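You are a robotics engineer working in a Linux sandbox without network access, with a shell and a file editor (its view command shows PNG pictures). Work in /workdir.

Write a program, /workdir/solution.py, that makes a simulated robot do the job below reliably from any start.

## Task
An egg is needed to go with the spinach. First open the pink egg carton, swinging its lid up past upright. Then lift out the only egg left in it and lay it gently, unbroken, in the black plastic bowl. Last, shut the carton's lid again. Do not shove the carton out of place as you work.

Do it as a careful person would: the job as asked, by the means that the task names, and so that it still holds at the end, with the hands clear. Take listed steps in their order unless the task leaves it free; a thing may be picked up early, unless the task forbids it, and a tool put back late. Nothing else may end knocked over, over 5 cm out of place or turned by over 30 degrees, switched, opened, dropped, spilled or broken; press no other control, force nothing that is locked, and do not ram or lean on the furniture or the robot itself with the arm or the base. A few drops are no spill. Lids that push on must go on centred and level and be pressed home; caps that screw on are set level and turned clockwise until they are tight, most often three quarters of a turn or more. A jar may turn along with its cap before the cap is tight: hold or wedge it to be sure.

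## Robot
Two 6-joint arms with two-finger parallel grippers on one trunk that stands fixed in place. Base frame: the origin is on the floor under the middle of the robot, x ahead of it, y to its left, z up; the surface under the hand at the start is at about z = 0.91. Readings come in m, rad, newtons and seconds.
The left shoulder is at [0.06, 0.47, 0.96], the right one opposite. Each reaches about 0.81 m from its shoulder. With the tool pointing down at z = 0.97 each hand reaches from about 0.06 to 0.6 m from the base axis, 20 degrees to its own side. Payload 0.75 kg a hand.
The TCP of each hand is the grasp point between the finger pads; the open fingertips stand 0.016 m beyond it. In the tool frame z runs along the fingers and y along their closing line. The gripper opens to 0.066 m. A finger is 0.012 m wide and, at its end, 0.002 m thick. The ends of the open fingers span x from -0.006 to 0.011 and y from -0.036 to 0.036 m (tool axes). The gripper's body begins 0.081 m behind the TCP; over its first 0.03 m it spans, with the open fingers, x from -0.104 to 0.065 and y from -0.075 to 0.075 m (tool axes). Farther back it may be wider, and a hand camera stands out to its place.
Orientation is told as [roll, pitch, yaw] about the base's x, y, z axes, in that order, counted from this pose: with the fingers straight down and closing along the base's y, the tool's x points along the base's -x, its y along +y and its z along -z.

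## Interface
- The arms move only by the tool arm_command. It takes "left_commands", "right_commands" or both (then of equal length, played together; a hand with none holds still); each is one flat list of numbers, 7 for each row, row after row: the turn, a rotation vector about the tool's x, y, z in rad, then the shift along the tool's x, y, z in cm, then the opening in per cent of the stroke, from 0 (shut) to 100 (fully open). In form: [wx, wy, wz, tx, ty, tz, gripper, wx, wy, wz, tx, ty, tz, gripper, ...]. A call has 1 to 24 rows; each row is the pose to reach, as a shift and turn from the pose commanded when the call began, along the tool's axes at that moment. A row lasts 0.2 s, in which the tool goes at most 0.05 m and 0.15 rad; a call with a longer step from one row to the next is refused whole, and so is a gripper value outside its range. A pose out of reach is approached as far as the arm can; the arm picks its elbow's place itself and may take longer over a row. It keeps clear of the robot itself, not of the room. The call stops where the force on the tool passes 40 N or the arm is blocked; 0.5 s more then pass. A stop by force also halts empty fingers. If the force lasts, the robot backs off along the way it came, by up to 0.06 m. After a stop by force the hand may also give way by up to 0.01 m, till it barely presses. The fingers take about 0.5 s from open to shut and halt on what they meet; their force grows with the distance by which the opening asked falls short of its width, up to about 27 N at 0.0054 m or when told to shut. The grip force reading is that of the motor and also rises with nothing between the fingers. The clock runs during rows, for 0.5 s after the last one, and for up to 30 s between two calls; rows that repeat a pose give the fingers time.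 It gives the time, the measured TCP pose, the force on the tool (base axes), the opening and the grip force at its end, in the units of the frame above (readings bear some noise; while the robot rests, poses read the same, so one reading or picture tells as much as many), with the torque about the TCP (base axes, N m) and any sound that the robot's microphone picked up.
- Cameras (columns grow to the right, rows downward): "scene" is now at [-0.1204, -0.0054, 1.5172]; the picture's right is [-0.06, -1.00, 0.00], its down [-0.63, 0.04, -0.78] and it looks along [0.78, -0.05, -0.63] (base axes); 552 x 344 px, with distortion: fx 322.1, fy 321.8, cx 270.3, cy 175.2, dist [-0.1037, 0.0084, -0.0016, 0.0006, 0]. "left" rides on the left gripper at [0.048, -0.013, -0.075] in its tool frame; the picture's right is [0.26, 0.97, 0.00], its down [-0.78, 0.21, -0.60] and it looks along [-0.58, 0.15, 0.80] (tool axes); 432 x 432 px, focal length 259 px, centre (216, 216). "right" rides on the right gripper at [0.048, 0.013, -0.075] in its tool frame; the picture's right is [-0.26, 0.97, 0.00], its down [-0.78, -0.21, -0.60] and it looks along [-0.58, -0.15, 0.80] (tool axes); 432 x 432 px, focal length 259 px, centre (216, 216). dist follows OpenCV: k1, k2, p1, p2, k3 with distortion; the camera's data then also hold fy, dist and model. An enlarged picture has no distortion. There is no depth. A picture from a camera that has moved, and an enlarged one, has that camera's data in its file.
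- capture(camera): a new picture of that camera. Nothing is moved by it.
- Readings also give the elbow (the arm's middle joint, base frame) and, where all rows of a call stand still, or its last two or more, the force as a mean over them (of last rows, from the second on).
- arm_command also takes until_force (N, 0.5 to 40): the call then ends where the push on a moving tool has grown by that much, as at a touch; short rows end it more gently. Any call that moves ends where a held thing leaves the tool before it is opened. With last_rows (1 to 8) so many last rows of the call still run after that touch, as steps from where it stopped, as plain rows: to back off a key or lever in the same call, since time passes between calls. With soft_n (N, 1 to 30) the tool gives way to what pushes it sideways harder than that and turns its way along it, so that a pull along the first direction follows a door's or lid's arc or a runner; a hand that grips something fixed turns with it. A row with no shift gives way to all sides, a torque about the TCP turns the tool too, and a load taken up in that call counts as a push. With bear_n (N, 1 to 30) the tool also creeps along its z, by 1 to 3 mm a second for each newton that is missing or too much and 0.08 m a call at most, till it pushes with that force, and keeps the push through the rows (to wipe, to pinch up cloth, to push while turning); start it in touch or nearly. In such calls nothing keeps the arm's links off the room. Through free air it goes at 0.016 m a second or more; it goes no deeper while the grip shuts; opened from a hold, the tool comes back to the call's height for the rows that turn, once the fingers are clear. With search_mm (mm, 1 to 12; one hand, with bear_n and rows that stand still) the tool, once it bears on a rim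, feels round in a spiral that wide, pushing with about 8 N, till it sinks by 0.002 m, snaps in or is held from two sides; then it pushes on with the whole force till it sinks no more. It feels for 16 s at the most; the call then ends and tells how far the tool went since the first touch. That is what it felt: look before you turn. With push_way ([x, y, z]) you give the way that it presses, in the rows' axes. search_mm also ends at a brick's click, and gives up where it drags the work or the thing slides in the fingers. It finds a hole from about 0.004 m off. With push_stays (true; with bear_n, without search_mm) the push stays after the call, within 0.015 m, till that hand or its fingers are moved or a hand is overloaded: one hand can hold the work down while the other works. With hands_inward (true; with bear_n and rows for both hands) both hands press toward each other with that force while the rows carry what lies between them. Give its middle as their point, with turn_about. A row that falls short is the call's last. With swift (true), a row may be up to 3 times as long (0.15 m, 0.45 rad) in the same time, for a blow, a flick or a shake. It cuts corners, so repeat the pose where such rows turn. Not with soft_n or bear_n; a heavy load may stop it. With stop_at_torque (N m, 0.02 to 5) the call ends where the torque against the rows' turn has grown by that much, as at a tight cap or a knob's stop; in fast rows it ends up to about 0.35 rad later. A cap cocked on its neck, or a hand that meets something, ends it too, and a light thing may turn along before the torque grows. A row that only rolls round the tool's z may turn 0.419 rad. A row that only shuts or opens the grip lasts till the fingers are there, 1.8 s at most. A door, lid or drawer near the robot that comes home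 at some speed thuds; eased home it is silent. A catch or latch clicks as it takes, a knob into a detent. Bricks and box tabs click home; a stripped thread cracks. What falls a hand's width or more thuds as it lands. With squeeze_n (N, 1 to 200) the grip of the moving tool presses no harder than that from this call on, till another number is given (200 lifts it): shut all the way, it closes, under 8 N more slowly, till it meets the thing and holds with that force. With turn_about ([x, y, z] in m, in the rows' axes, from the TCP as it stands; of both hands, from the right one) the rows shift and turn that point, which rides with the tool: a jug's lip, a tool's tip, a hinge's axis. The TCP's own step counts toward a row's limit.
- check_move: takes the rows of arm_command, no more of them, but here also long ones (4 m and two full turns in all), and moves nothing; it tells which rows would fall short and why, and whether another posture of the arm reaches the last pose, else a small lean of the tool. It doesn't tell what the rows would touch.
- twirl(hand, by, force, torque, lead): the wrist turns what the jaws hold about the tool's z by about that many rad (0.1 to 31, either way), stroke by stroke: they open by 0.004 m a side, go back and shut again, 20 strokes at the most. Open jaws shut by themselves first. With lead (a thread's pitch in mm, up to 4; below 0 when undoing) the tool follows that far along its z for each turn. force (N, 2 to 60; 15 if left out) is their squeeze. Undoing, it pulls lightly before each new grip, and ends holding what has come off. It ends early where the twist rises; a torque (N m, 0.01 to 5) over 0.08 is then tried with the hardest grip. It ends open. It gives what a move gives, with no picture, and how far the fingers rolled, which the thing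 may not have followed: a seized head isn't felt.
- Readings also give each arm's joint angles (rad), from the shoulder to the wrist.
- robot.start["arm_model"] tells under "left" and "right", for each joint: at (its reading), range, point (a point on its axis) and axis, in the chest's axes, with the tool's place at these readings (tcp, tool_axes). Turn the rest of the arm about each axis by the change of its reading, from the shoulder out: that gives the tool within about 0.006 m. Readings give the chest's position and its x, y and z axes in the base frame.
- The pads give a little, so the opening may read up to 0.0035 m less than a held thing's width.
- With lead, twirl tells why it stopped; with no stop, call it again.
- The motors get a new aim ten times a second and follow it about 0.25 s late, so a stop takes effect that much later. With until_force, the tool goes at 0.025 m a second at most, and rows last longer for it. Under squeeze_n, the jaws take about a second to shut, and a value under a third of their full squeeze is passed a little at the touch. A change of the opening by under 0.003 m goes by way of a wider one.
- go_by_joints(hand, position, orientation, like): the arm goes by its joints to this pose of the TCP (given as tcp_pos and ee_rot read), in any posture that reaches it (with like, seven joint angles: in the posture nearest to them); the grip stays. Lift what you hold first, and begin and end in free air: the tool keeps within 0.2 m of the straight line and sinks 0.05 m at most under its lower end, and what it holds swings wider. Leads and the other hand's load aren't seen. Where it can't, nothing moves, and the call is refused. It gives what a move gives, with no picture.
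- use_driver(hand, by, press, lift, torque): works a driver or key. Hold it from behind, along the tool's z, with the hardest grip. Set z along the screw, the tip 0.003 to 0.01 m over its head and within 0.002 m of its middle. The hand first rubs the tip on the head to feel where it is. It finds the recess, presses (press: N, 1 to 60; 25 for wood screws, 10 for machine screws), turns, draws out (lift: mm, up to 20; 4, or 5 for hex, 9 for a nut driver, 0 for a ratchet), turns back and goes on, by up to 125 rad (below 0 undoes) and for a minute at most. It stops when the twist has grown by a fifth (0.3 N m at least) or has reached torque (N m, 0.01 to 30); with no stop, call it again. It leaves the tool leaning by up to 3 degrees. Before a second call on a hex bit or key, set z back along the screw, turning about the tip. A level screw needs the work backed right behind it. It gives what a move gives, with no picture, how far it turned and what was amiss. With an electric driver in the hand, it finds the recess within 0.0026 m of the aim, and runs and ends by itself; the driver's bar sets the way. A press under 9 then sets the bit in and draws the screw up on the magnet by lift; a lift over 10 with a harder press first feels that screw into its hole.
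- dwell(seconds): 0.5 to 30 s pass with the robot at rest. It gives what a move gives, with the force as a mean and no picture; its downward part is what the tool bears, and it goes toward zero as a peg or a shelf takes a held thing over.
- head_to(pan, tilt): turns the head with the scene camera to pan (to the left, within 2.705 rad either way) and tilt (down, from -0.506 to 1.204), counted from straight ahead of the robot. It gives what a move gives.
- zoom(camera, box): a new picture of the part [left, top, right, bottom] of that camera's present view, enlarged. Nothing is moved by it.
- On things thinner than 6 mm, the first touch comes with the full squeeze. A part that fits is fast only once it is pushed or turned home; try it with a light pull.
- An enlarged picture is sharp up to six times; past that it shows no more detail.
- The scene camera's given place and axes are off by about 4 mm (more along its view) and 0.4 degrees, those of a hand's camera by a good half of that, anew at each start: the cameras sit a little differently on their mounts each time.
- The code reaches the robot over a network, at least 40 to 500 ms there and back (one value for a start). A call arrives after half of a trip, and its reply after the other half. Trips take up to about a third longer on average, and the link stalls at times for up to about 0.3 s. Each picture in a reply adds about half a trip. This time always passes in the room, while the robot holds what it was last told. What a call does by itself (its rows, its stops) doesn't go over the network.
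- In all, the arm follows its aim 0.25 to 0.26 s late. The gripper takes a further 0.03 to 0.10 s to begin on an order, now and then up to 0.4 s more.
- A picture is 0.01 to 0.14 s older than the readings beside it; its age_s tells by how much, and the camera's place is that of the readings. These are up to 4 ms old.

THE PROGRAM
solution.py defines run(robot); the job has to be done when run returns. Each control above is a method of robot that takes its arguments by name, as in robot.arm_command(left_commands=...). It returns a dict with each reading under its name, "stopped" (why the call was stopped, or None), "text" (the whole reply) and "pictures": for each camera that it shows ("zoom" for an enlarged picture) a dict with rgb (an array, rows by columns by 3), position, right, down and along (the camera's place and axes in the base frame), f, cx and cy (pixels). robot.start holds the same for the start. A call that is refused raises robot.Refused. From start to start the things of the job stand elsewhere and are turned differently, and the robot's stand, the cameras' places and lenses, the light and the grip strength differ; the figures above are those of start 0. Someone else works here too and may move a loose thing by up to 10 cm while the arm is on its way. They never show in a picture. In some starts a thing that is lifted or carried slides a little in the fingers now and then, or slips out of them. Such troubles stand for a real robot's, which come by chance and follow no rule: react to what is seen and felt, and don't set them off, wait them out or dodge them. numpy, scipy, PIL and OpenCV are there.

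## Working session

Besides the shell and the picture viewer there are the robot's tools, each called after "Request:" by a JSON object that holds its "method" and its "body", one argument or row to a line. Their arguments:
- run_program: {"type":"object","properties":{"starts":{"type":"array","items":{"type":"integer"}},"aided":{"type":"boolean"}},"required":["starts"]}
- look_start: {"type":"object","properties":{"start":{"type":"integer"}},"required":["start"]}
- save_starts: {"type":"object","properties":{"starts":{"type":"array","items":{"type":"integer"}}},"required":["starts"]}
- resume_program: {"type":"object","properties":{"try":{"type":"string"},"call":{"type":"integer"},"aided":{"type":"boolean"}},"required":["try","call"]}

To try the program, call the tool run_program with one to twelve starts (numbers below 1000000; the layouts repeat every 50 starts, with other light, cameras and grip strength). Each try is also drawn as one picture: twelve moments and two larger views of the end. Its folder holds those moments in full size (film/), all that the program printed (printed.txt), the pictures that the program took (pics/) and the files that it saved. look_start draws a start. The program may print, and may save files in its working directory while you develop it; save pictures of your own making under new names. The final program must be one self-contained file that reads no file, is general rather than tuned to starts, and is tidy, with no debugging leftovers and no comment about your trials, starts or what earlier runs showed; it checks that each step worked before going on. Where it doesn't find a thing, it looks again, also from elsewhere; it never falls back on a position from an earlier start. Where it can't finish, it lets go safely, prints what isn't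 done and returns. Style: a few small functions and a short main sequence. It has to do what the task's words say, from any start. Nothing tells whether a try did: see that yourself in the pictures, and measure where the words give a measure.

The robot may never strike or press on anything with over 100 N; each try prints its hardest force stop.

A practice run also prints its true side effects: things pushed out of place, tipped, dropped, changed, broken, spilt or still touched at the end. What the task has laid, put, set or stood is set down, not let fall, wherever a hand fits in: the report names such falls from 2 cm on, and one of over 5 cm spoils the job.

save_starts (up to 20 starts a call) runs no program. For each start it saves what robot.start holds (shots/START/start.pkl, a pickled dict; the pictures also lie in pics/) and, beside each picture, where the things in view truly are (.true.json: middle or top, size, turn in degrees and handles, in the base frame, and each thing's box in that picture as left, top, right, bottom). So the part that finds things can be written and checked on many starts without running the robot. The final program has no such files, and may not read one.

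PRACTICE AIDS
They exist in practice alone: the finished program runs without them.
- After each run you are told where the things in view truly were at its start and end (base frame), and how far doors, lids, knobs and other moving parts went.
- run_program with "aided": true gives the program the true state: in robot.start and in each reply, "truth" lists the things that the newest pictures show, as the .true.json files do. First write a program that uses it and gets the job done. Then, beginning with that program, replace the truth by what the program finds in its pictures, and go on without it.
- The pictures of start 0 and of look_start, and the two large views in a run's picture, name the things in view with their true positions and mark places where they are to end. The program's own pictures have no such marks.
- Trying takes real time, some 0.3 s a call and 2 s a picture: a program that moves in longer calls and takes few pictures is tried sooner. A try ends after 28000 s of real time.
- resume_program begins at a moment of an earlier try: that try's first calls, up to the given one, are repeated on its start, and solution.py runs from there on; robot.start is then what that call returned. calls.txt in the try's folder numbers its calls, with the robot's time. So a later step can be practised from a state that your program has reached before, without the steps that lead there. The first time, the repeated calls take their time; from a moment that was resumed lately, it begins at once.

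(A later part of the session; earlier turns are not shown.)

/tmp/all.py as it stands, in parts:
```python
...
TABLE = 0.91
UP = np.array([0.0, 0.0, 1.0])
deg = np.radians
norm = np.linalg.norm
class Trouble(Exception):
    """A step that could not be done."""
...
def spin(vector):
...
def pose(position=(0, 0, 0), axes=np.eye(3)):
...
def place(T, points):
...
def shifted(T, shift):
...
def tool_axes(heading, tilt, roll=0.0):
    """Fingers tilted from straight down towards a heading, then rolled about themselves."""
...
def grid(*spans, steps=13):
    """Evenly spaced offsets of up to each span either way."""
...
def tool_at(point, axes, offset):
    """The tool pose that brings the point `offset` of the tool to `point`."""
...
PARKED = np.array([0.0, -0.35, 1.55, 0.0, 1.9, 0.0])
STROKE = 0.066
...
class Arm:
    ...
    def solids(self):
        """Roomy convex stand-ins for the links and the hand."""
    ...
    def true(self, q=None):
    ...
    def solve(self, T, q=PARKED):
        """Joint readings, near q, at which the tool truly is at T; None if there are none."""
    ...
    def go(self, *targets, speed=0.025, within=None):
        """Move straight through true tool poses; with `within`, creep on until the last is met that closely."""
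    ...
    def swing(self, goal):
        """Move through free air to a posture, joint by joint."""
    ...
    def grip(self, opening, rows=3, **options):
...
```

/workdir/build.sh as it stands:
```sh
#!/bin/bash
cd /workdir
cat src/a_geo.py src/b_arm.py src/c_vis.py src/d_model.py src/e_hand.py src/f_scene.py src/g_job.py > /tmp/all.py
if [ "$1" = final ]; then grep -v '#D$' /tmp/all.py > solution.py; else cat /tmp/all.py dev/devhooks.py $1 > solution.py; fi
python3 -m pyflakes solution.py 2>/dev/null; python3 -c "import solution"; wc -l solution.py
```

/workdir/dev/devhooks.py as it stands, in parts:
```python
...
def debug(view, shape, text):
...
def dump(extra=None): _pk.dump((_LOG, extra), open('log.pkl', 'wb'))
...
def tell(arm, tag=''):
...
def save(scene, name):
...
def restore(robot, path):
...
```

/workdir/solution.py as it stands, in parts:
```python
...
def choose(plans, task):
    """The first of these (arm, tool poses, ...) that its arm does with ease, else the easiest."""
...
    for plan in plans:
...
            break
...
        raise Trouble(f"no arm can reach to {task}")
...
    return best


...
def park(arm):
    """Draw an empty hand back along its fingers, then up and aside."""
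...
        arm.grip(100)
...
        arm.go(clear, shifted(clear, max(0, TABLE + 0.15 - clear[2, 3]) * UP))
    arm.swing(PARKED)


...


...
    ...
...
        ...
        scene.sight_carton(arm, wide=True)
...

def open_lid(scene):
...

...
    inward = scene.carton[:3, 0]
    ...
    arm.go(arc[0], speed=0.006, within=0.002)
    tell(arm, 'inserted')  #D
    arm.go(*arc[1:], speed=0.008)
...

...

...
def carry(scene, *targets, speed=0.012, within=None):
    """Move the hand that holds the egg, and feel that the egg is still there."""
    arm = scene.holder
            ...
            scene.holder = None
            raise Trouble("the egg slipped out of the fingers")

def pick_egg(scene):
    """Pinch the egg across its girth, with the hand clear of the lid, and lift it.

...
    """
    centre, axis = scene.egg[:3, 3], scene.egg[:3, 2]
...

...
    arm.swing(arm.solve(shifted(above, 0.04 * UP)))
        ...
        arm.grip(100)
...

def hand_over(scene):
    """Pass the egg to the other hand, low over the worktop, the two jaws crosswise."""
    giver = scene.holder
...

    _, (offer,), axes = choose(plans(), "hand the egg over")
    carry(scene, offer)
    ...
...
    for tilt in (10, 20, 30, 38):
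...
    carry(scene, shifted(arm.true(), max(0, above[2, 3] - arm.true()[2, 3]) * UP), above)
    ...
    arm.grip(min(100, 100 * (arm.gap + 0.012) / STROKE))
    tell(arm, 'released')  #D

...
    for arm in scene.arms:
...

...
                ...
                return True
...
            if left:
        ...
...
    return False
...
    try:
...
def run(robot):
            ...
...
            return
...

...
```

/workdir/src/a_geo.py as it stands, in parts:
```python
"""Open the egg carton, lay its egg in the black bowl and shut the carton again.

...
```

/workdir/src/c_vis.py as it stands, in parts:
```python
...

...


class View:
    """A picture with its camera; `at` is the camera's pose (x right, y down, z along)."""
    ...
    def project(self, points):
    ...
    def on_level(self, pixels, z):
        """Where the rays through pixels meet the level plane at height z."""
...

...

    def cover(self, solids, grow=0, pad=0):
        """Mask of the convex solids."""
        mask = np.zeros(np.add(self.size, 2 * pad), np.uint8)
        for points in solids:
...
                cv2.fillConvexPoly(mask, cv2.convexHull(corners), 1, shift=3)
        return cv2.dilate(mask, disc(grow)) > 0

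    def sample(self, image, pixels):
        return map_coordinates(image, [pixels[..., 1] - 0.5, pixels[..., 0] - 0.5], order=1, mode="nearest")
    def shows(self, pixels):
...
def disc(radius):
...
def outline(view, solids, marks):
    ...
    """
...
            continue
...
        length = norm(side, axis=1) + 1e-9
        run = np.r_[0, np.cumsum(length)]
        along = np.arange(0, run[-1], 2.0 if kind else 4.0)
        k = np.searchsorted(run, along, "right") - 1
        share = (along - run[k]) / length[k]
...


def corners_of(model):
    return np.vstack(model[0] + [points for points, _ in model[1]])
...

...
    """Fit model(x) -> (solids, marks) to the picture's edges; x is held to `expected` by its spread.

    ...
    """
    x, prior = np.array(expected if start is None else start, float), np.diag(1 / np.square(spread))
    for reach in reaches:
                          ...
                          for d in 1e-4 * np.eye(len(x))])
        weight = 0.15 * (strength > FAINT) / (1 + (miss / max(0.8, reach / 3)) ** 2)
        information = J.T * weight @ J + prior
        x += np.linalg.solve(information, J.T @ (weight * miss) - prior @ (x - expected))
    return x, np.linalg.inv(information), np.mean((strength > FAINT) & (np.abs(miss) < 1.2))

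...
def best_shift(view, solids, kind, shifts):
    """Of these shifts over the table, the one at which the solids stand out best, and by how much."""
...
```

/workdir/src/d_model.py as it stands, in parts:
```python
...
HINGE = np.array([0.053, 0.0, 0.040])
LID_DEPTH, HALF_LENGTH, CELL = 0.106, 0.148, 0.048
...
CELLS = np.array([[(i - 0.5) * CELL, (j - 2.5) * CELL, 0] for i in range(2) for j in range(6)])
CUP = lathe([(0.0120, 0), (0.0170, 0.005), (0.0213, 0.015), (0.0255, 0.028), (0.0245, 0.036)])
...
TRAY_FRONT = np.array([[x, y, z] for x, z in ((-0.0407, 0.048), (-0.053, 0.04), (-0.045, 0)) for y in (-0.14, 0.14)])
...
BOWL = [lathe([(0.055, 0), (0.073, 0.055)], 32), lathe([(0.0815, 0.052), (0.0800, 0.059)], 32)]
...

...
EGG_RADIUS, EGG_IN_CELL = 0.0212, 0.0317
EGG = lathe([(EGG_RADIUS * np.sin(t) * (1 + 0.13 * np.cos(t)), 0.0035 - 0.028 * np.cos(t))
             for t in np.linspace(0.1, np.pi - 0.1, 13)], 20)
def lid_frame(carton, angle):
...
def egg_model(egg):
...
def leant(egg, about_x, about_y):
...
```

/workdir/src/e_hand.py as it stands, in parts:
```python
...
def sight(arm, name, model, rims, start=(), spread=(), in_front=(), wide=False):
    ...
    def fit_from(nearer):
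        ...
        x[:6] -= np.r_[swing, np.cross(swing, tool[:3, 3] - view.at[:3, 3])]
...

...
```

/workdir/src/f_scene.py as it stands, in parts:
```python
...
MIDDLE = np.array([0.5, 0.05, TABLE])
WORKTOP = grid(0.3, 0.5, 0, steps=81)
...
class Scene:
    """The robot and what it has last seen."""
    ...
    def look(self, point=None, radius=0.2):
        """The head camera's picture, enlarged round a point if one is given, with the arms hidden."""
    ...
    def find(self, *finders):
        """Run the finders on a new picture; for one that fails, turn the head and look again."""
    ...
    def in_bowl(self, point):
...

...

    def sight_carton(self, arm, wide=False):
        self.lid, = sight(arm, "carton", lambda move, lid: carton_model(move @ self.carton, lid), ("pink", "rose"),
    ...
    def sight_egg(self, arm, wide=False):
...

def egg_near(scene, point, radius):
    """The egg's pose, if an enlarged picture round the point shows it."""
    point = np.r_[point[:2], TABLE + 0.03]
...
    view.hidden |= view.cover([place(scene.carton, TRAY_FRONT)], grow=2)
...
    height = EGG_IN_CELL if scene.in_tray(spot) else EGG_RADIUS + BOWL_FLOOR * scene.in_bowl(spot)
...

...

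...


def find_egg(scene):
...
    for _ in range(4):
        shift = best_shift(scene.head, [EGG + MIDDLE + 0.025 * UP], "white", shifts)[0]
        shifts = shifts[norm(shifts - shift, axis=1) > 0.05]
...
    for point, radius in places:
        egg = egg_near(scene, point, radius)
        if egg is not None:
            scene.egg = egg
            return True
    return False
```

View /workdir/dev/m.png

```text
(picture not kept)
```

```bash
cd /workdir && python3 - <<'E'
def sub(f,a,b):
    s=open(f).read(); assert a in s,(f,a); open(f,'w').write(s.replace(a,b))
def between(f,a,b,new):
    s=open(f).read(); i=s.index(a); j=s.index(b,i) if b else len(s); open(f,'w').write(s[:i]+new+s[j:])
# near-plane clipping
between('src/c_vis.py','    def cover(self','    def sample','''    def front_part(self, points):
        """The corners of a convex solid's part in front of the camera, as weightings of its own corners."""
        depth, unit = self.depth(points) - 0.01, np.eye(len(points))
        i, j = (index.ravel() for index in np.meshgrid(np.flatnonzero(depth > 0), np.flatnonzero(depth <= 0)))
        share = (depth[i] / (depth[i] - depth[j]))[:, None]
        return np.vstack([unit[depth > 0], unit[i] * (1 - share) + unit[j] * share])

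    def cover(self, solids, grow=0, pad=0):
        """Mask of the convex solids."""
        mask = np.zeros(np.add(self.size, 2 * pad), np.uint8)
        for points in solids:
            if self.depth(points).max() > 0.01:
                corners = np.round((self.project(self.front_part(points) @ points) + pad - 0.5) * 8).astype(np.int32)
                cv2.fillConvexPoly(mask, cv2.convexHull(corners), 1, shift=3)
        return cv2.dilate(mask, disc(grow)) > 0

''')
between('src/c_vis.py','    parts = [(points, None)','def corners_of','''    covered, count = view.cover(solids).astype(np.uint8), len(corners_of((solids, marks)))
    blends, normals, kinds, first = [np.zeros((0, count))], [np.zeros((0, 2))], [], 0
    for points, kind in [(points, None) for points in solids] + marks:
        loop, before, first = view.front_part(points), first, first + len(points)
        face, ray = np.cross(points[1] - points[0], points[2] - points[1]), view.at[:3, 3] - points[0]
        if len(loop) == 0 or (kind and face @ ray < 0.25 * norm(face) * norm(ray)):
            continue
        loop = loop[cv2.convexHull(view.project(loop @ points).astype(np.float32), returnPoints=False)[:, 0]]
        pixels, depth = view.project(loop @ points), view.depth(loop @ points)
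        side = np.roll(pixels, -1, 0) - pixels
        length = norm(side, axis=1) + 1e-9
        run = np.r_[0, np.cumsum(length)]
        along = np.arange(0, run[-1], 2.0 if kind else 4.0)
        k = np.searchsorted(run, along, "right") - 1
        share = (along - run[k]) / length[k]
        spot, normal = pixels[k] + side[k] * share[:, None], side[k, ::-1] * [1, -1] / length[k, None]
        normal *= np.sign(np.sum(normal * (spot - pixels.mean(0)), 1))[:, None]
        keep = view.shows(spot) & (np.abs(share - 0.5) < 0.35 if kind else view.sample(covered, spot + 2 * normal) == 0)
        k, following, share = k[keep], (k[keep] + 1) % len(loop), share[keep]
        share = (share * depth[k] / (share * depth[k] + (1 - share) * depth[following]))[:, None]
        blends.append(np.pad(loop[k] * (1 - share) + loop[following] * share, ((0, 0), (before, count - first))))
        normals.append(normal[keep] * (-1 if kind else 1))
        kinds += [kind] * len(k)
    return np.vstack(blends), np.vstack(normals), np.array(kinds, object)


''')
sub('src/c_vis.py','def fit(view, model, start, spread, rims, reaches, faint=0.02):','def fit(view, model, expected, spread, rims, reaches, start=None):')
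sub('src/c_vis.py','x is held to start by its spread.','x is held to `expected` by its spread.')
sub('src/c_vis.py','x, prior = np.array(start, float), np.diag','x, prior = np.array(expected if start is None else start, float), np.diag')
sub('src/c_vis.py','prior @ (x - start))','prior @ (x - expected))')
sub('src/c_vis.py','(strength > faint) / (1','(strength > FAINT) / (1')
sub('src/c_vis.py','(strength > faint) &','(strength > FAINT) &')
sub('src/c_vis.py','class View:','FAINT = 0.02        # the least step in a map that counts as an edge\n\n\nclass View:')
sub('src/e_hand.py','return fit(view, shape, x, np.r_[[0.05] * 3, [0.01] * 3, spread], rims, [16, 12, 8, 6, 4, 3, 2, 2, 2])','return fit(view, shape, np.r_[np.zeros(6), start], np.r_[[0.05] * 3, [0.012] * 3, spread], rims,\n                   [16, 12, 8, 6, 4, 3, 2, 2, 2], x)')
sub('src/d_model.py','BOWL_FLOOR = 0.007','BOWL_FLOOR = 0.003')
between('src/f_scene.py','def egg_near',None,'''def egg_near(scene, point, radius):
    """The egg's pose, if an enlarged picture round the point shows it."""
    point = np.r_[point[:2], TABLE + 0.03]
    view = scene.look(point, radius + 0.05)
    view.hidden |= view.cover([place(scene.carton, TRAY_FRONT)], grow=2)
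    shift, score = best_shift(view, [EGG + point], "white", grid(radius, radius, 0, steps=71))
    spot = point + shift
    height = EGG_IN_CELL if scene.in_tray(spot) else EGG_RADIUS + BOWL_FLOOR * scene.in_bowl(spot)
    expected = np.r_[view.on_level(view.project(spot), TABLE + height)[0], 0, 0]

    def fit_from(axes):
        x, _, share = fit(view, lambda x: egg_model(leant(pose(x[:3], axes), *x[3:])), expected,
                          [0.01, 0.01, 0.002, 0.2, 0.1], ("white",) * 2, [8, 6, 4, 3, 2, 2])
        return share + 0.1 * axes[2, 2], leant(pose(x[:3], axes), *x[3:])

    lying = [spin(turn * UP) @ spin([0, np.pi / 2, 0]) for turn in deg(np.arange(0, 360, 45))]
    share, egg = max(map(fit_from, lying + [np.eye(3)] * int(scene.in_tray(spot))), key=lambda found: found[0])
    debug(view, egg_model(egg), f"find egg sh {share:.2f} sc {score:.3f} {egg[:3, 3].round(4)} {egg[:3, 2].round(2)}")  #D
    return egg if share > 0.6 else None


def find_egg(scene):
    """Look where the egg last was, then in the carton, then at the whitest spots of the worktop."""
    places = [(scene.carton[:3, 3], 0.15)]
    if scene.egg is not None:
        places.insert(0, (scene.egg[:3, 3], 0.06))
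    shifts = WORKTOP[MIDDLE[0] + WORKTOP[:, 0] < scene.carton[0, 3] + HINGE[0]]
    for _ in range(4):
        shift = best_shift(scene.head, [EGG + MIDDLE + 0.025 * UP], "white", shifts)[0]
        shifts = shifts[norm(shifts - shift, axis=1) > 0.05]
        places.append((MIDDLE + shift, 0.05))
    for point, radius in places:
        egg = egg_near(scene, point, radius)
        if egg is not None:
            scene.egg = egg
            return True
    return False


''')
sub('src/f_scene.py','''    def sight_carton(''','''    def is_open(self):
        return self.lid > deg(100)

    def sight_carton(''')
E
cat > src/g_job.py <<'E'
# ---------------------------------------------------------------- the steps

OPEN, HALF_OPEN, SHUT = deg(111), deg(62), deg(4)
TIP = np.array([0.0032, 0.0, 0.0166])       # the middle of the fingertips, in tool axes
SQUEEZE = 8.0
CARRY_HEIGHT = 0.10


def back(T, distance):
    return T @ pose([0, 0, -distance])


def choose(plans, task):
    """The first of these (arm, tool poses, ...) that its arm does with ease, else the easiest."""
    best, most = None, 0.0
    for plan in plans:
        ease = plan[0].ease(*plan[1])
        if ease > most:
            best, most = plan, ease
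        if ease > 0.2:
            break
    if best is None:
        raise Trouble(f"no arm can reach to {task}")
    print('   plan', task, best[0].side, round(most, 2), best[1][-1][:3, 3].round(3), best[1][-1][:3, 2].round(2))  #D
    return best


def nearest_first(scene, thing):
    return sorted(scene.arms, key=lambda arm: norm(arm.shoulder - thing[:3, 3]))


def park(arm):
    """Draw an empty hand back along its fingers, then up and aside."""
    if arm.opening < 100:
        arm.grip(100)
    if arm.true()[2, 3] < TABLE + 0.18:
        clear = back(arm.true(), 0.05)
        arm.go(clear, shifted(clear, max(0, TABLE + 0.15 - clear[2, 3]) * UP))
    arm.swing(PARKED)


# The lid is worked with the hand turned on its side, one finger above the other.

def at_lid(scene, arm, angle, point, tilt, outward=0.0, behind=0.0):
    """The pose that brings the fingertips, or a spot lower by `outward`, to a point of the lid."""
    axes = scene.carton[:3, :3] @ tool_axes(0, tilt, deg(90) * arm.sign)
    finger = TIP - [0, np.sign(axes[2, 1]) * outward, behind]
    return tool_at(place(lid_frame(scene.carton, angle), point), axes, finger)


def reach_for_lid(scene, arc_at, task):
    """Choose the arm and the place along the lid for arc_at(arm, y), and sight the carton from above."""
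    arm, arc = choose(((arm, arc_at(arm, y * arm.sign)) for arm in nearest_first(scene, scene.carton)
                       for y in (0.09, 0.12, 0.02, -0.02, -0.09)), task)
    if not arm.sightings:
        axes = scene.carton[:3, :3] @ tool_axes(0, deg(35))
        arm.swing(arm.solve(tool_at(place(scene.carton, [0, 0, 0.05]), axes, [0, 0, 0.18])))
        scene.sight_carton(arm, wide=True)
    return arm, arc


def open_lid(scene):
    """Slip the lower finger of the open hand under the lid's lip and swing the lid up."""
    def arc_at(arm, y):
        angles = np.linspace(max(scene.lid - deg(3.4), deg(1)), OPEN, 12)
        x, z = (np.interp(angles, deg([15, 30, 45, 60, 75]), table)
                for table in ([-0.097, -0.096, -0.088, -0.078, -0.075], [0, 0, 0.003, 0.014, 0.026]))
        return [at_lid(scene, arm, angles[k], [x[k], y, z[k]], deg(68), STROKE / 2) for k in range(12)]

    arm, arc = reach_for_lid(scene, arc_at, "open the lid")
    inward = scene.carton[:3, 0]
    arm.swing(arm.solve(shifted(arc[0], 0.09 * UP - 0.075 * inward)))
    arm.go(shifted(arc[0], 0.05 * UP - 0.075 * inward))
    scene.sight_carton(arm, wide=True)
    arm.go(shifted(arc[0], -0.03 * inward), within=0.003)
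    scene.sight_carton(arm)
    arm.go(shifted(arc[0], -0.014 * inward), speed=0.006, within=0.0015)
    arm.go(arc[0], speed=0.006, within=0.002)
    tell(arm, 'inserted')  #D
    arm.go(*arc[1:], speed=0.008)
    scene.lid = OPEN
    tell(arm, 'opened')  #D


def turn_lid_down(scene):
    """Pinch the lid's front wall and turn it about the hinge; a mere push would slide the empty carton."""
    def arc_at(arm, y):
        return [at_lid(scene, arm, angle, [-0.1005, y, 0.012], np.pi - angle - LID_DRAFT)
                for angle in np.linspace(scene.lid, HALF_OPEN, 10)]

    arm, arc = reach_for_lid(scene, arc_at, "pinch the lid")
    arm.swing(arm.solve(shifted(arc[0], -0.13 * scene.carton[:3, 0])))
    scene.sight_carton(arm, wide=True)
    arm.go(back(arc[0], 0.05), within=0.003)
    scene.sight_carton(arm)
    arm.go(back(arc[0], 0.015), speed=0.01)
    arm.go(arc[0], speed=0.006, within=0.0015)
    arm.grip(0, rows=7, squeeze_n=SQUEEZE)
    tell(arm, 'pinched')  #D
    for T in arc[1:]: arm.go(T, speed=0.005); tell(arm, 'turn')  #D
    arm.go(*arc[-1:], speed=0.005)
    scene.lid = HALF_OPEN
    arm.grip(100)
    tell(arm, 'let go')  #D
    clear = shifted(arm.true(), -0.06 * scene.carton[:3, 0])
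    arm.go(clear, shifted(clear, 0.06 * UP))
    tell(arm, 'clear')  #D


def press_lid(scene):
    """Bear down on the lid's top edge with the back of the lower finger until the lid is home."""
    def arc_at(arm, y):
        return [at_lid(scene, arm, angle, [-0.0942, y, 0.0293], deg(52), STROKE / 2 + 0.007, 0.012)
                for angle in np.linspace(scene.lid, 0, 10)]

    arm, arc = reach_for_lid(scene, arc_at, "press the lid")
    above = shifted(arc[0], 0.03 * UP)
    arm.swing(arm.solve(shifted(above, -0.1 * scene.carton[:3, 0])))
    scene.sight_carton(arm, wide=True)
    arm.go(above, within=0.003)
    for T in arc: arm.go(T, speed=0.006); tell(arm, 'press')  #D
    arm.go(*arc[-1:], speed=0.006)
    scene.lid = 0.0
    arm.go(shifted(arc[-1], 0.03 * UP))


def shut_lid(scene):
    if scene.lid > HALF_OPEN + deg(6):
        turn_lid_down(scene)
    press_lid(scene)


def closes_on_egg(arm, widest):
    arm.grip(0, rows=7, squeeze_n=SQUEEZE)
    tell(arm, 'gripped')  #D
    return 0.038 < arm.gap < widest


def note_held(scene, arm):
    scene.holder, scene.held = arm, np.linalg.inv(arm.true()) @ scene.egg


def carry(scene, *targets, speed=0.012, within=None):
    """Move the hand that holds the egg, and feel that the egg is still there."""
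    arm = scene.holder
    try:
        arm.go(*targets, speed=speed, within=within)
    finally:
        tell(arm, 'carried')  #D
        scene.egg = arm.true() @ scene.held
        if arm.reply["stopped"]:
            arm.grip(0, rows=7, squeeze_n=SQUEEZE)
        if arm.gap < 0.03:
            scene.holder = None
            raise Trouble("the egg slipped out of the fingers")


def pick_egg(scene):
    """Pinch the egg across its girth, with the hand clear of the lid, and lift it.

    In the tray the fingertips come to rest on the cell's walls, which end level with that girth.
    """
    centre, axis = scene.egg[:3, 3], scene.egg[:3, 2]
    in_tray = scene.in_tray(centre)
    facing = np.arctan2(*(scene.carton[:3, 0] if abs(axis[2]) > 0.7 else axis * np.sign(axis[0]))[1::-1])

    def plans():
        for arm, tilt, turn in itertools.product(nearest_first(scene, scene.egg), (12, 18, 25, 32, 40), (0, 15)):
            T = tool_at(centre, tool_axes(facing - deg(turn) * arm.sign, deg(tilt)), TIP - [0, 0, 0.002 if in_tray else 0.011])
            bracket = place(np.linalg.inv(lid_frame(scene.carton, scene.lid)) @ T, [-0.104, 0, -0.081])
            if bracket[2] < -0.015 or abs(bracket[1]) > HALF_LENGTH + 0.08:
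                yield arm, [back(T, 0.08), T]

    arm, (above, at) = choose(plans(), "pick up the egg")
    arm.swing(arm.solve(shifted(above, 0.04 * UP)))
    if in_tray:
        scene.sight_carton(arm, wide=True)
    arm.go(above)
    scene.sight_egg(arm, wide=not in_tray)
    arm.go(back(at, 0.035), speed=0.012, within=0.003)
    scene.sight_egg(arm)
    for _ in range(3):
        arm.go(back(at, 0.015), speed=0.008, within=0.0015)
        arm.grip(100 * (0.047 if in_tray else 0.056) / STROKE)
        arm.go(at, speed=0.003)
        print('      tip-egg', ((place(arm.true(), TIP) - centre) * 1000).round(1))  #D
        if closes_on_egg(arm, 0.045):
            note_held(scene, arm)
            return carry(scene, shifted(arm.true(), (TABLE + 0.09 - centre[2]) * UP), speed=0.008)
        at = shifted(at, 0.003 * UP * np.sign(arm.gap - 0.041))
        arm.grip(100)
    raise Trouble("the fingers do not close on the egg")


def hand_over(scene):
    """Pass the egg to the other hand, low over the worktop, the two jaws crosswise."""
    giver = scene.holder
    taker, = (arm for arm in scene.arms if arm is not giver)

    def plans():
        for y, heading in itertools.product((0, -0.05, 0.05), (90, 75)):
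            spot = np.array([scene.carton[0, 3] - 0.11, y, TABLE + CARRY_HEIGHT])
            offer = tool_axes(-giver.sign * deg(heading), deg(62), -giver.sign * deg(90))
            take = tool_axes(-taker.sign * deg(90), deg(62))
            if taker.ease(*(tool_at(spot, take, [0, 0, away]) for away in (0.09, 0))) > 0.1:
                yield giver, [tool_at(spot, offer, scene.held[:3, 3])], take

    _, (offer,), axes = choose(plans(), "hand the egg over")
    carry(scene, offer)
    take = tool_at(scene.egg[:3, 3], axes, TIP - [0, 0, 0.013])
    taker.swing(taker.solve(shifted(back(take, 0.10), 0.04 * UP)))
    taker.go(back(take, 0.09))
    scene.sight_egg(taker, wide=True)
    taker.go(back(take, 0.05), speed=0.012, within=0.003)
    scene.sight_egg(taker)
    taker.go(back(take, 0.025), speed=0.008, within=0.002)
    taker.go(take, speed=0.006, within=0.002)
    if not closes_on_egg(taker, 0.056):
        raise Trouble(f"the {taker.side} hand missed the egg")
    note_held(scene, taker)
    park(giver)


def laying_plans(arm, held, spot):
    """Tool poses that hold the egg over a spot and on it."""
    for tilt in (10, 20, 30, 38):
        axes = tool_axes(np.arctan2(*(spot - arm.shoulder)[1::-1]), deg(tilt))
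        underside = -place(pose(axes=axes @ held[:3, :3]), EGG)[:, 2].min()
        yield arm, [tool_at(spot + (height + underside) * UP, axes, held[:3, 3]) for height in (0.085, 0.001)]


def lay_egg(scene, spots, sight_from_above=None):
    """Carry the egg over the first of the spots that its hand reaches, lower it till it rests and let go."""
    arm, (above, down) = choose((plan for spot in spots for plan in laying_plans(scene.holder, scene.held, spot)),
                                "lay the egg down")
    carry(scene, shifted(arm.true(), max(0, above[2, 3] - arm.true()[2, 3]) * UP), above)
    if sight_from_above:
        sight_from_above(arm, wide=True)
    carry(scene, shifted(down, 0.04 * UP), within=0.004)
    carry(scene, shifted(down, 0.012 * UP), speed=0.008)
    carry(scene, down, speed=0.003, within=0.002)
    scene.holder = None
    arm.grip(min(100, 100 * (arm.gap + 0.012) / STROKE))
    tell(arm, 'released')  #D


def move_egg(scene):
    if scene.holder is None:
        pick_egg(scene)
    floor = scene.bowl + BOWL_FLOOR * UP
    if all(arm.ease(*poses) < 0.1 for arm, poses in list(laying_plans(scene.holder, np.eye(4), floor))[:3]):
        hand_over(scene)
    lay_egg(scene, [floor], scene.sight_bowl)


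# ---------------------------------------------------------------- the job

def survey(scene, *finders):
    """Take the hands out of the head camera's way, and find things anew."""
    for arm in scene.arms:
        if arm is not scene.holder:
            park(arm)
    if scene.holder:
        aside = np.array([scene.carton[0, 3] - 0.12, 0.42 * scene.holder.sign, TABLE + CARRY_HEIGHT + 0.02])
        carry(scene, tool_at(aside, tool_axes(0, deg(20)), scene.held[:3, 3]))
    scene.find(*finders)


def lid_is_open(scene):
    survey(scene, find_carton)
    return scene.is_open()


def egg_is_in_bowl(scene):
    if scene.holder:
        survey(scene, find_carton, find_bowl)
        return False
    survey(scene, find_carton, find_bowl, find_egg)
    return scene.in_bowl(scene.egg[:3, 3])


def lid_is_shut(scene):
    survey(scene, find_carton)
    return scene.lid < SHUT


STEPS = [("open the carton", open_lid, lid_is_open),
         ("lay the egg in the bowl", move_egg, egg_is_in_bowl),
         ("shut the carton", shut_lid, lid_is_shut)]


def achieve(scene, act, done, tries=6):
    """Look and act by turns until the step is seen to be done."""
    for left in reversed(range(tries + 1)):
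        try:
            if done(scene):
                return True
            save(scene, f'{act.__name__}{left}')  #D
            if left:
                act(scene)
        except (Trouble, scene.robot.Refused) as trouble:
            print("Trouble:", trouble)
    return False


def let_go(scene):
    """Lay the egg, if it is still held, on a free spot of the worktop, and clear the hands."""
    try:
        if scene.holder:
            spots = [np.array([scene.carton[0, 3] - 0.12, y * scene.holder.sign, TABLE]) for y in (0.1, 0.2, 0.3, 0.0)]
            lay_egg(scene, [spot for spot in spots if norm(spot - scene.bowl) > 0.17])
        for arm in scene.arms:
            park(arm)
    except (Trouble, scene.robot.Refused) as trouble:
        print("Trouble:", trouble)


def run(robot):
    scene = Scene(robot)
    for k, (_, act, done) in enumerate(STEPS):
        if not achieve(scene, act, done):
            let_go(scene)
            print("Not done:", "; ".join(name for name, *_ in STEPS[k:]))
            return
    print("Done: the egg lies in the bowl and the carton is shut.")
E
python3 - <<'E'
def sub(f,a,b):
    s=open(f).read(); assert a in s,(f,a); open(f,'w').write(s.replace(a,b))
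sub('/workdir/src/d_model.py','CELLS = np.array','LID_DRAFT = deg(16)       # the lean of its front wall\nCELLS = np.array')
E
cat >> dev/devhooks.py <<'E'
main = run
def run(robot):
    try: main(robot)
    finally: dump()
E
cat > dev/e9.py <<'E'
def main(robot):
    scene = restore(robot, '/workdir/runs/012_start1/shut.pkl')
    achieve(scene, shut_lid, lid_is_shut, 2)
E
./build.sh dev/e9.py && cd dev && python3 t1.py
```

```text
1073 solution.py
4 0.8970588235294118 [-0.   0.4 -0.1] [0.5 0.1 1.6]
5 0.8544600938967136 [ 0.3  0.1 -0.3] [ 1.1 -0.8 -1.2]
6 0.9790209790209791 [ 0.2 -0.3 -0.6] [ 1.7 -2.  -0.4]
7 0.9104938271604939 [-0.2 -0.5 -0.6] [ 3.8  6.7 -0.5]
```

Request:
{"method": "resume_program", "body": {
  "try": "012_start1",
  "call": 90,
  "aided": true
}}

```text
start 1: the program ran to its end; ended at 261 s after 57 calls; force stops 0; side effects: none; picture: runs/013_start1/film.png
truly, at the start (base frame, m): egg carton lid middle [0.503, -0.17, 0.979], turned to 6.8 degrees (shut 0.0, open 165.0); black plastic bowl middle [0.358, 0.136, 0.939], turned 107.0 degrees; egg carton middle [0.5, -0.17, 0.93], turned -90.0 degrees; spinach leaf middle [0.646, 0.322, 0.918], turned -69.0 degrees
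truly, at the end (base frame, m): egg carton lid middle [0.498, -0.169, 0.973], turned to -0.0 degrees (shut 0.0, open 165.0); egg middle [0.358, 0.144, 0.934], turned -147.0 degrees; black plastic bowl middle [0.358, 0.136, 0.939], turned 107.0 degrees; spinach leaf middle [0.622, -0.517, 0.979], turned 10.0 degrees; spinach leaf middle [0.629, -0.53, 0.98], turned -169.0 degrees; spinach leaf middle [0.639, -0.49, 0.971], turned -47.0 degrees; spinach leaf middle [0.63, -0.562, 0.974], turned -140.0 degrees; spinach leaf middle [0.643, -0.479, 0.977], turned -42.0 degrees; spinach leaf middle [0.667, -0.458, 0.973], turned 107.0 degrees; spinach leaf middle [0.668, -0.465, 0.975], turned 104.0 degrees; spinach leaf middle [0.654, -0.59, 0.972], turned -126.0 degrees; spinach leaf middle [0.662, -0.586, 0.973], turned -133.0 degrees; spinach leaf middle [0.679, -0.514, 0.971], turned -22.0 degrees; spinach leaf middle [0.686, -0.547, 0.982], turned 121.0 degrees; spinach leaf middle [0.685, -0.55, 0.987], turned 29.0 degrees; spinach leaf middle [0.686, -0.532, 0.98], turned -57.0 degrees
truly, parts that move: egg carton lid turns from 0 (shut) to 165 (open) degrees: 6.8 at the start, -0 to 116.7 on the way, -0 at the end; seasoning jar flip lid turns from 0 (shut) to 150 (open) degrees: -0 at the start, -0 to -0 on the way, -0 at the end
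     turn r t 207.6 [ 0.5299 -0.2564  1.0523] j5 0.78 gap 0.0014 6.6 | lid 80.4 ct [0.495, -0.17, 0.93] -89.0 egg [0.358, 0.144, 0.934] 91 
     turn r t 209.1 [ 0.5201 -0.2565  1.0479] j5 0.92 gap 0.0014 6.8 | lid 71.8 ct [0.495, -0.17, 0.931] -89.0 egg [0.358, 0.144, 0.934] 91 
     turn r t 210.5 [ 0.5101 -0.2565  1.0454] j5 1.08 gap 0.0014 6.7 | lid 65.6 ct [0.495, -0.169, 0.931] -89.0 egg [0.358, 0.144, 0.934] 91 
     turn r t 212.2 [ 0.4996 -0.2565  1.0403] j5 1.24 gap 0.0014 6.6 | lid 60.0 ct [0.495, -0.169, 0.931] -89.0 egg [0.358, 0.144, 0.934] 91 
     let go r t 215.2 [ 0.5011 -0.255   1.041 ] j5 1.24 gap 0.0659 0.0 | lid 62.8 ct [0.497, -0.168, 0.93] -90.0 egg [0.358, 0.144, 0.934] 91 
     clear r t 217.8 [ 0.4424 -0.2552  1.0979] j5 1.2 gap 0.0659 0.1 | lid 62.8 ct [0.497, -0.168, 0.93] -90.0 egg [0.358, 0.144, 0.934] 91 
   plan press the lid right 0.34 [ 0.48  -0.256  1.014] [ 0.79  0.01 -0.62]
  [3] carton right sh 0.87 r [ 0.3 -0.2  0.2] t [ 5.4 -2.2 -1.3] ex [62.4] sd [3.9 1.  2.6]
     press r t 235.3 [ 0.5554 -0.2531  1.0768] j5 0.69 gap 0.0658 0.1 | lid 50.2 ct [0.501, -0.168, 0.935] -90.0 egg [0.358, 0.144, 0.934] 91 
     press r t 237.1 [ 0.5459 -0.2581  1.0684] j5 0.69 gap 0.0659 0.1 | lid 26.1 ct [0.498, -0.169, 0.93] -90.0 egg [0.358, 0.144, 0.934] 91 
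     press r t 238.6 [ 0.5319 -0.2545  1.0712] j5 0.68 gap 0.0659 0.0 | lid 26.1 ct [0.498, -0.169, 0.93] -90.0 egg [0.358, 0.144, 0.934] 91 
     press r t 239.8 [ 0.5218 -0.2562  1.0672] j5 0.67 gap 0.0659 0.1 | lid 26.1 ct [0.498, -0.169, 0.93] -90.0 egg [0.358, 0.144, 0.934] 91 
     press r t 241.2 [ 0.5123 -0.2567  1.0619] j5 0.66 gap 0.0659 0.1 | lid 26.1 ct [0.498, -0.169, 0.93] -90.0 egg [0.358, 0.144, 0.934] 91 
     press r t 242.7 [ 0.5036 -0.2562  1.0526] j5 0.65 gap 0.0659 0.1 | lid 26.1 ct [0.498, -0.169, 0.93] -90.0 egg [0.358, 0.144, 0.934] 91 
     press r t 244.2 [ 0.4955 -0.256   1.0429] j5 0.64 gap 0.0659 0.1 | lid 20.1 ct [0.498, -0.169, 0.93] -90.0 egg [0.358, 0.144, 0.934] 91 
     press r t 245.5 [ 0.4895 -0.2565  1.0346] j5 0.62 gap 0.0659 0.1 | lid 13.3 ct [0.498, -0.169, 0.93] -90.0 egg [0.358, 0.144, 0.934] 91 
     press r t 247.0 [ 0.4832 -0.2551  1.0244] j5 0.61 gap 0.0659 0.0 | lid 5.1 ct [0.498, -0.169, 0.93] -90.0 egg [0.358, 0.144, 0.934] 91 
     press r t 248.9 [ 0.4798 -0.2545  1.0171] j5 0.59 gap 0.0656 0.0 | lid -0.0 ct [0.498, -0.169, 0.93] -90.0 egg [0.358, 0.144, 0.934] 91 
  [4] find carton sh 0.92 [ 0.496  -0.1672] [ 0.8 -0.5] 0.0000
```

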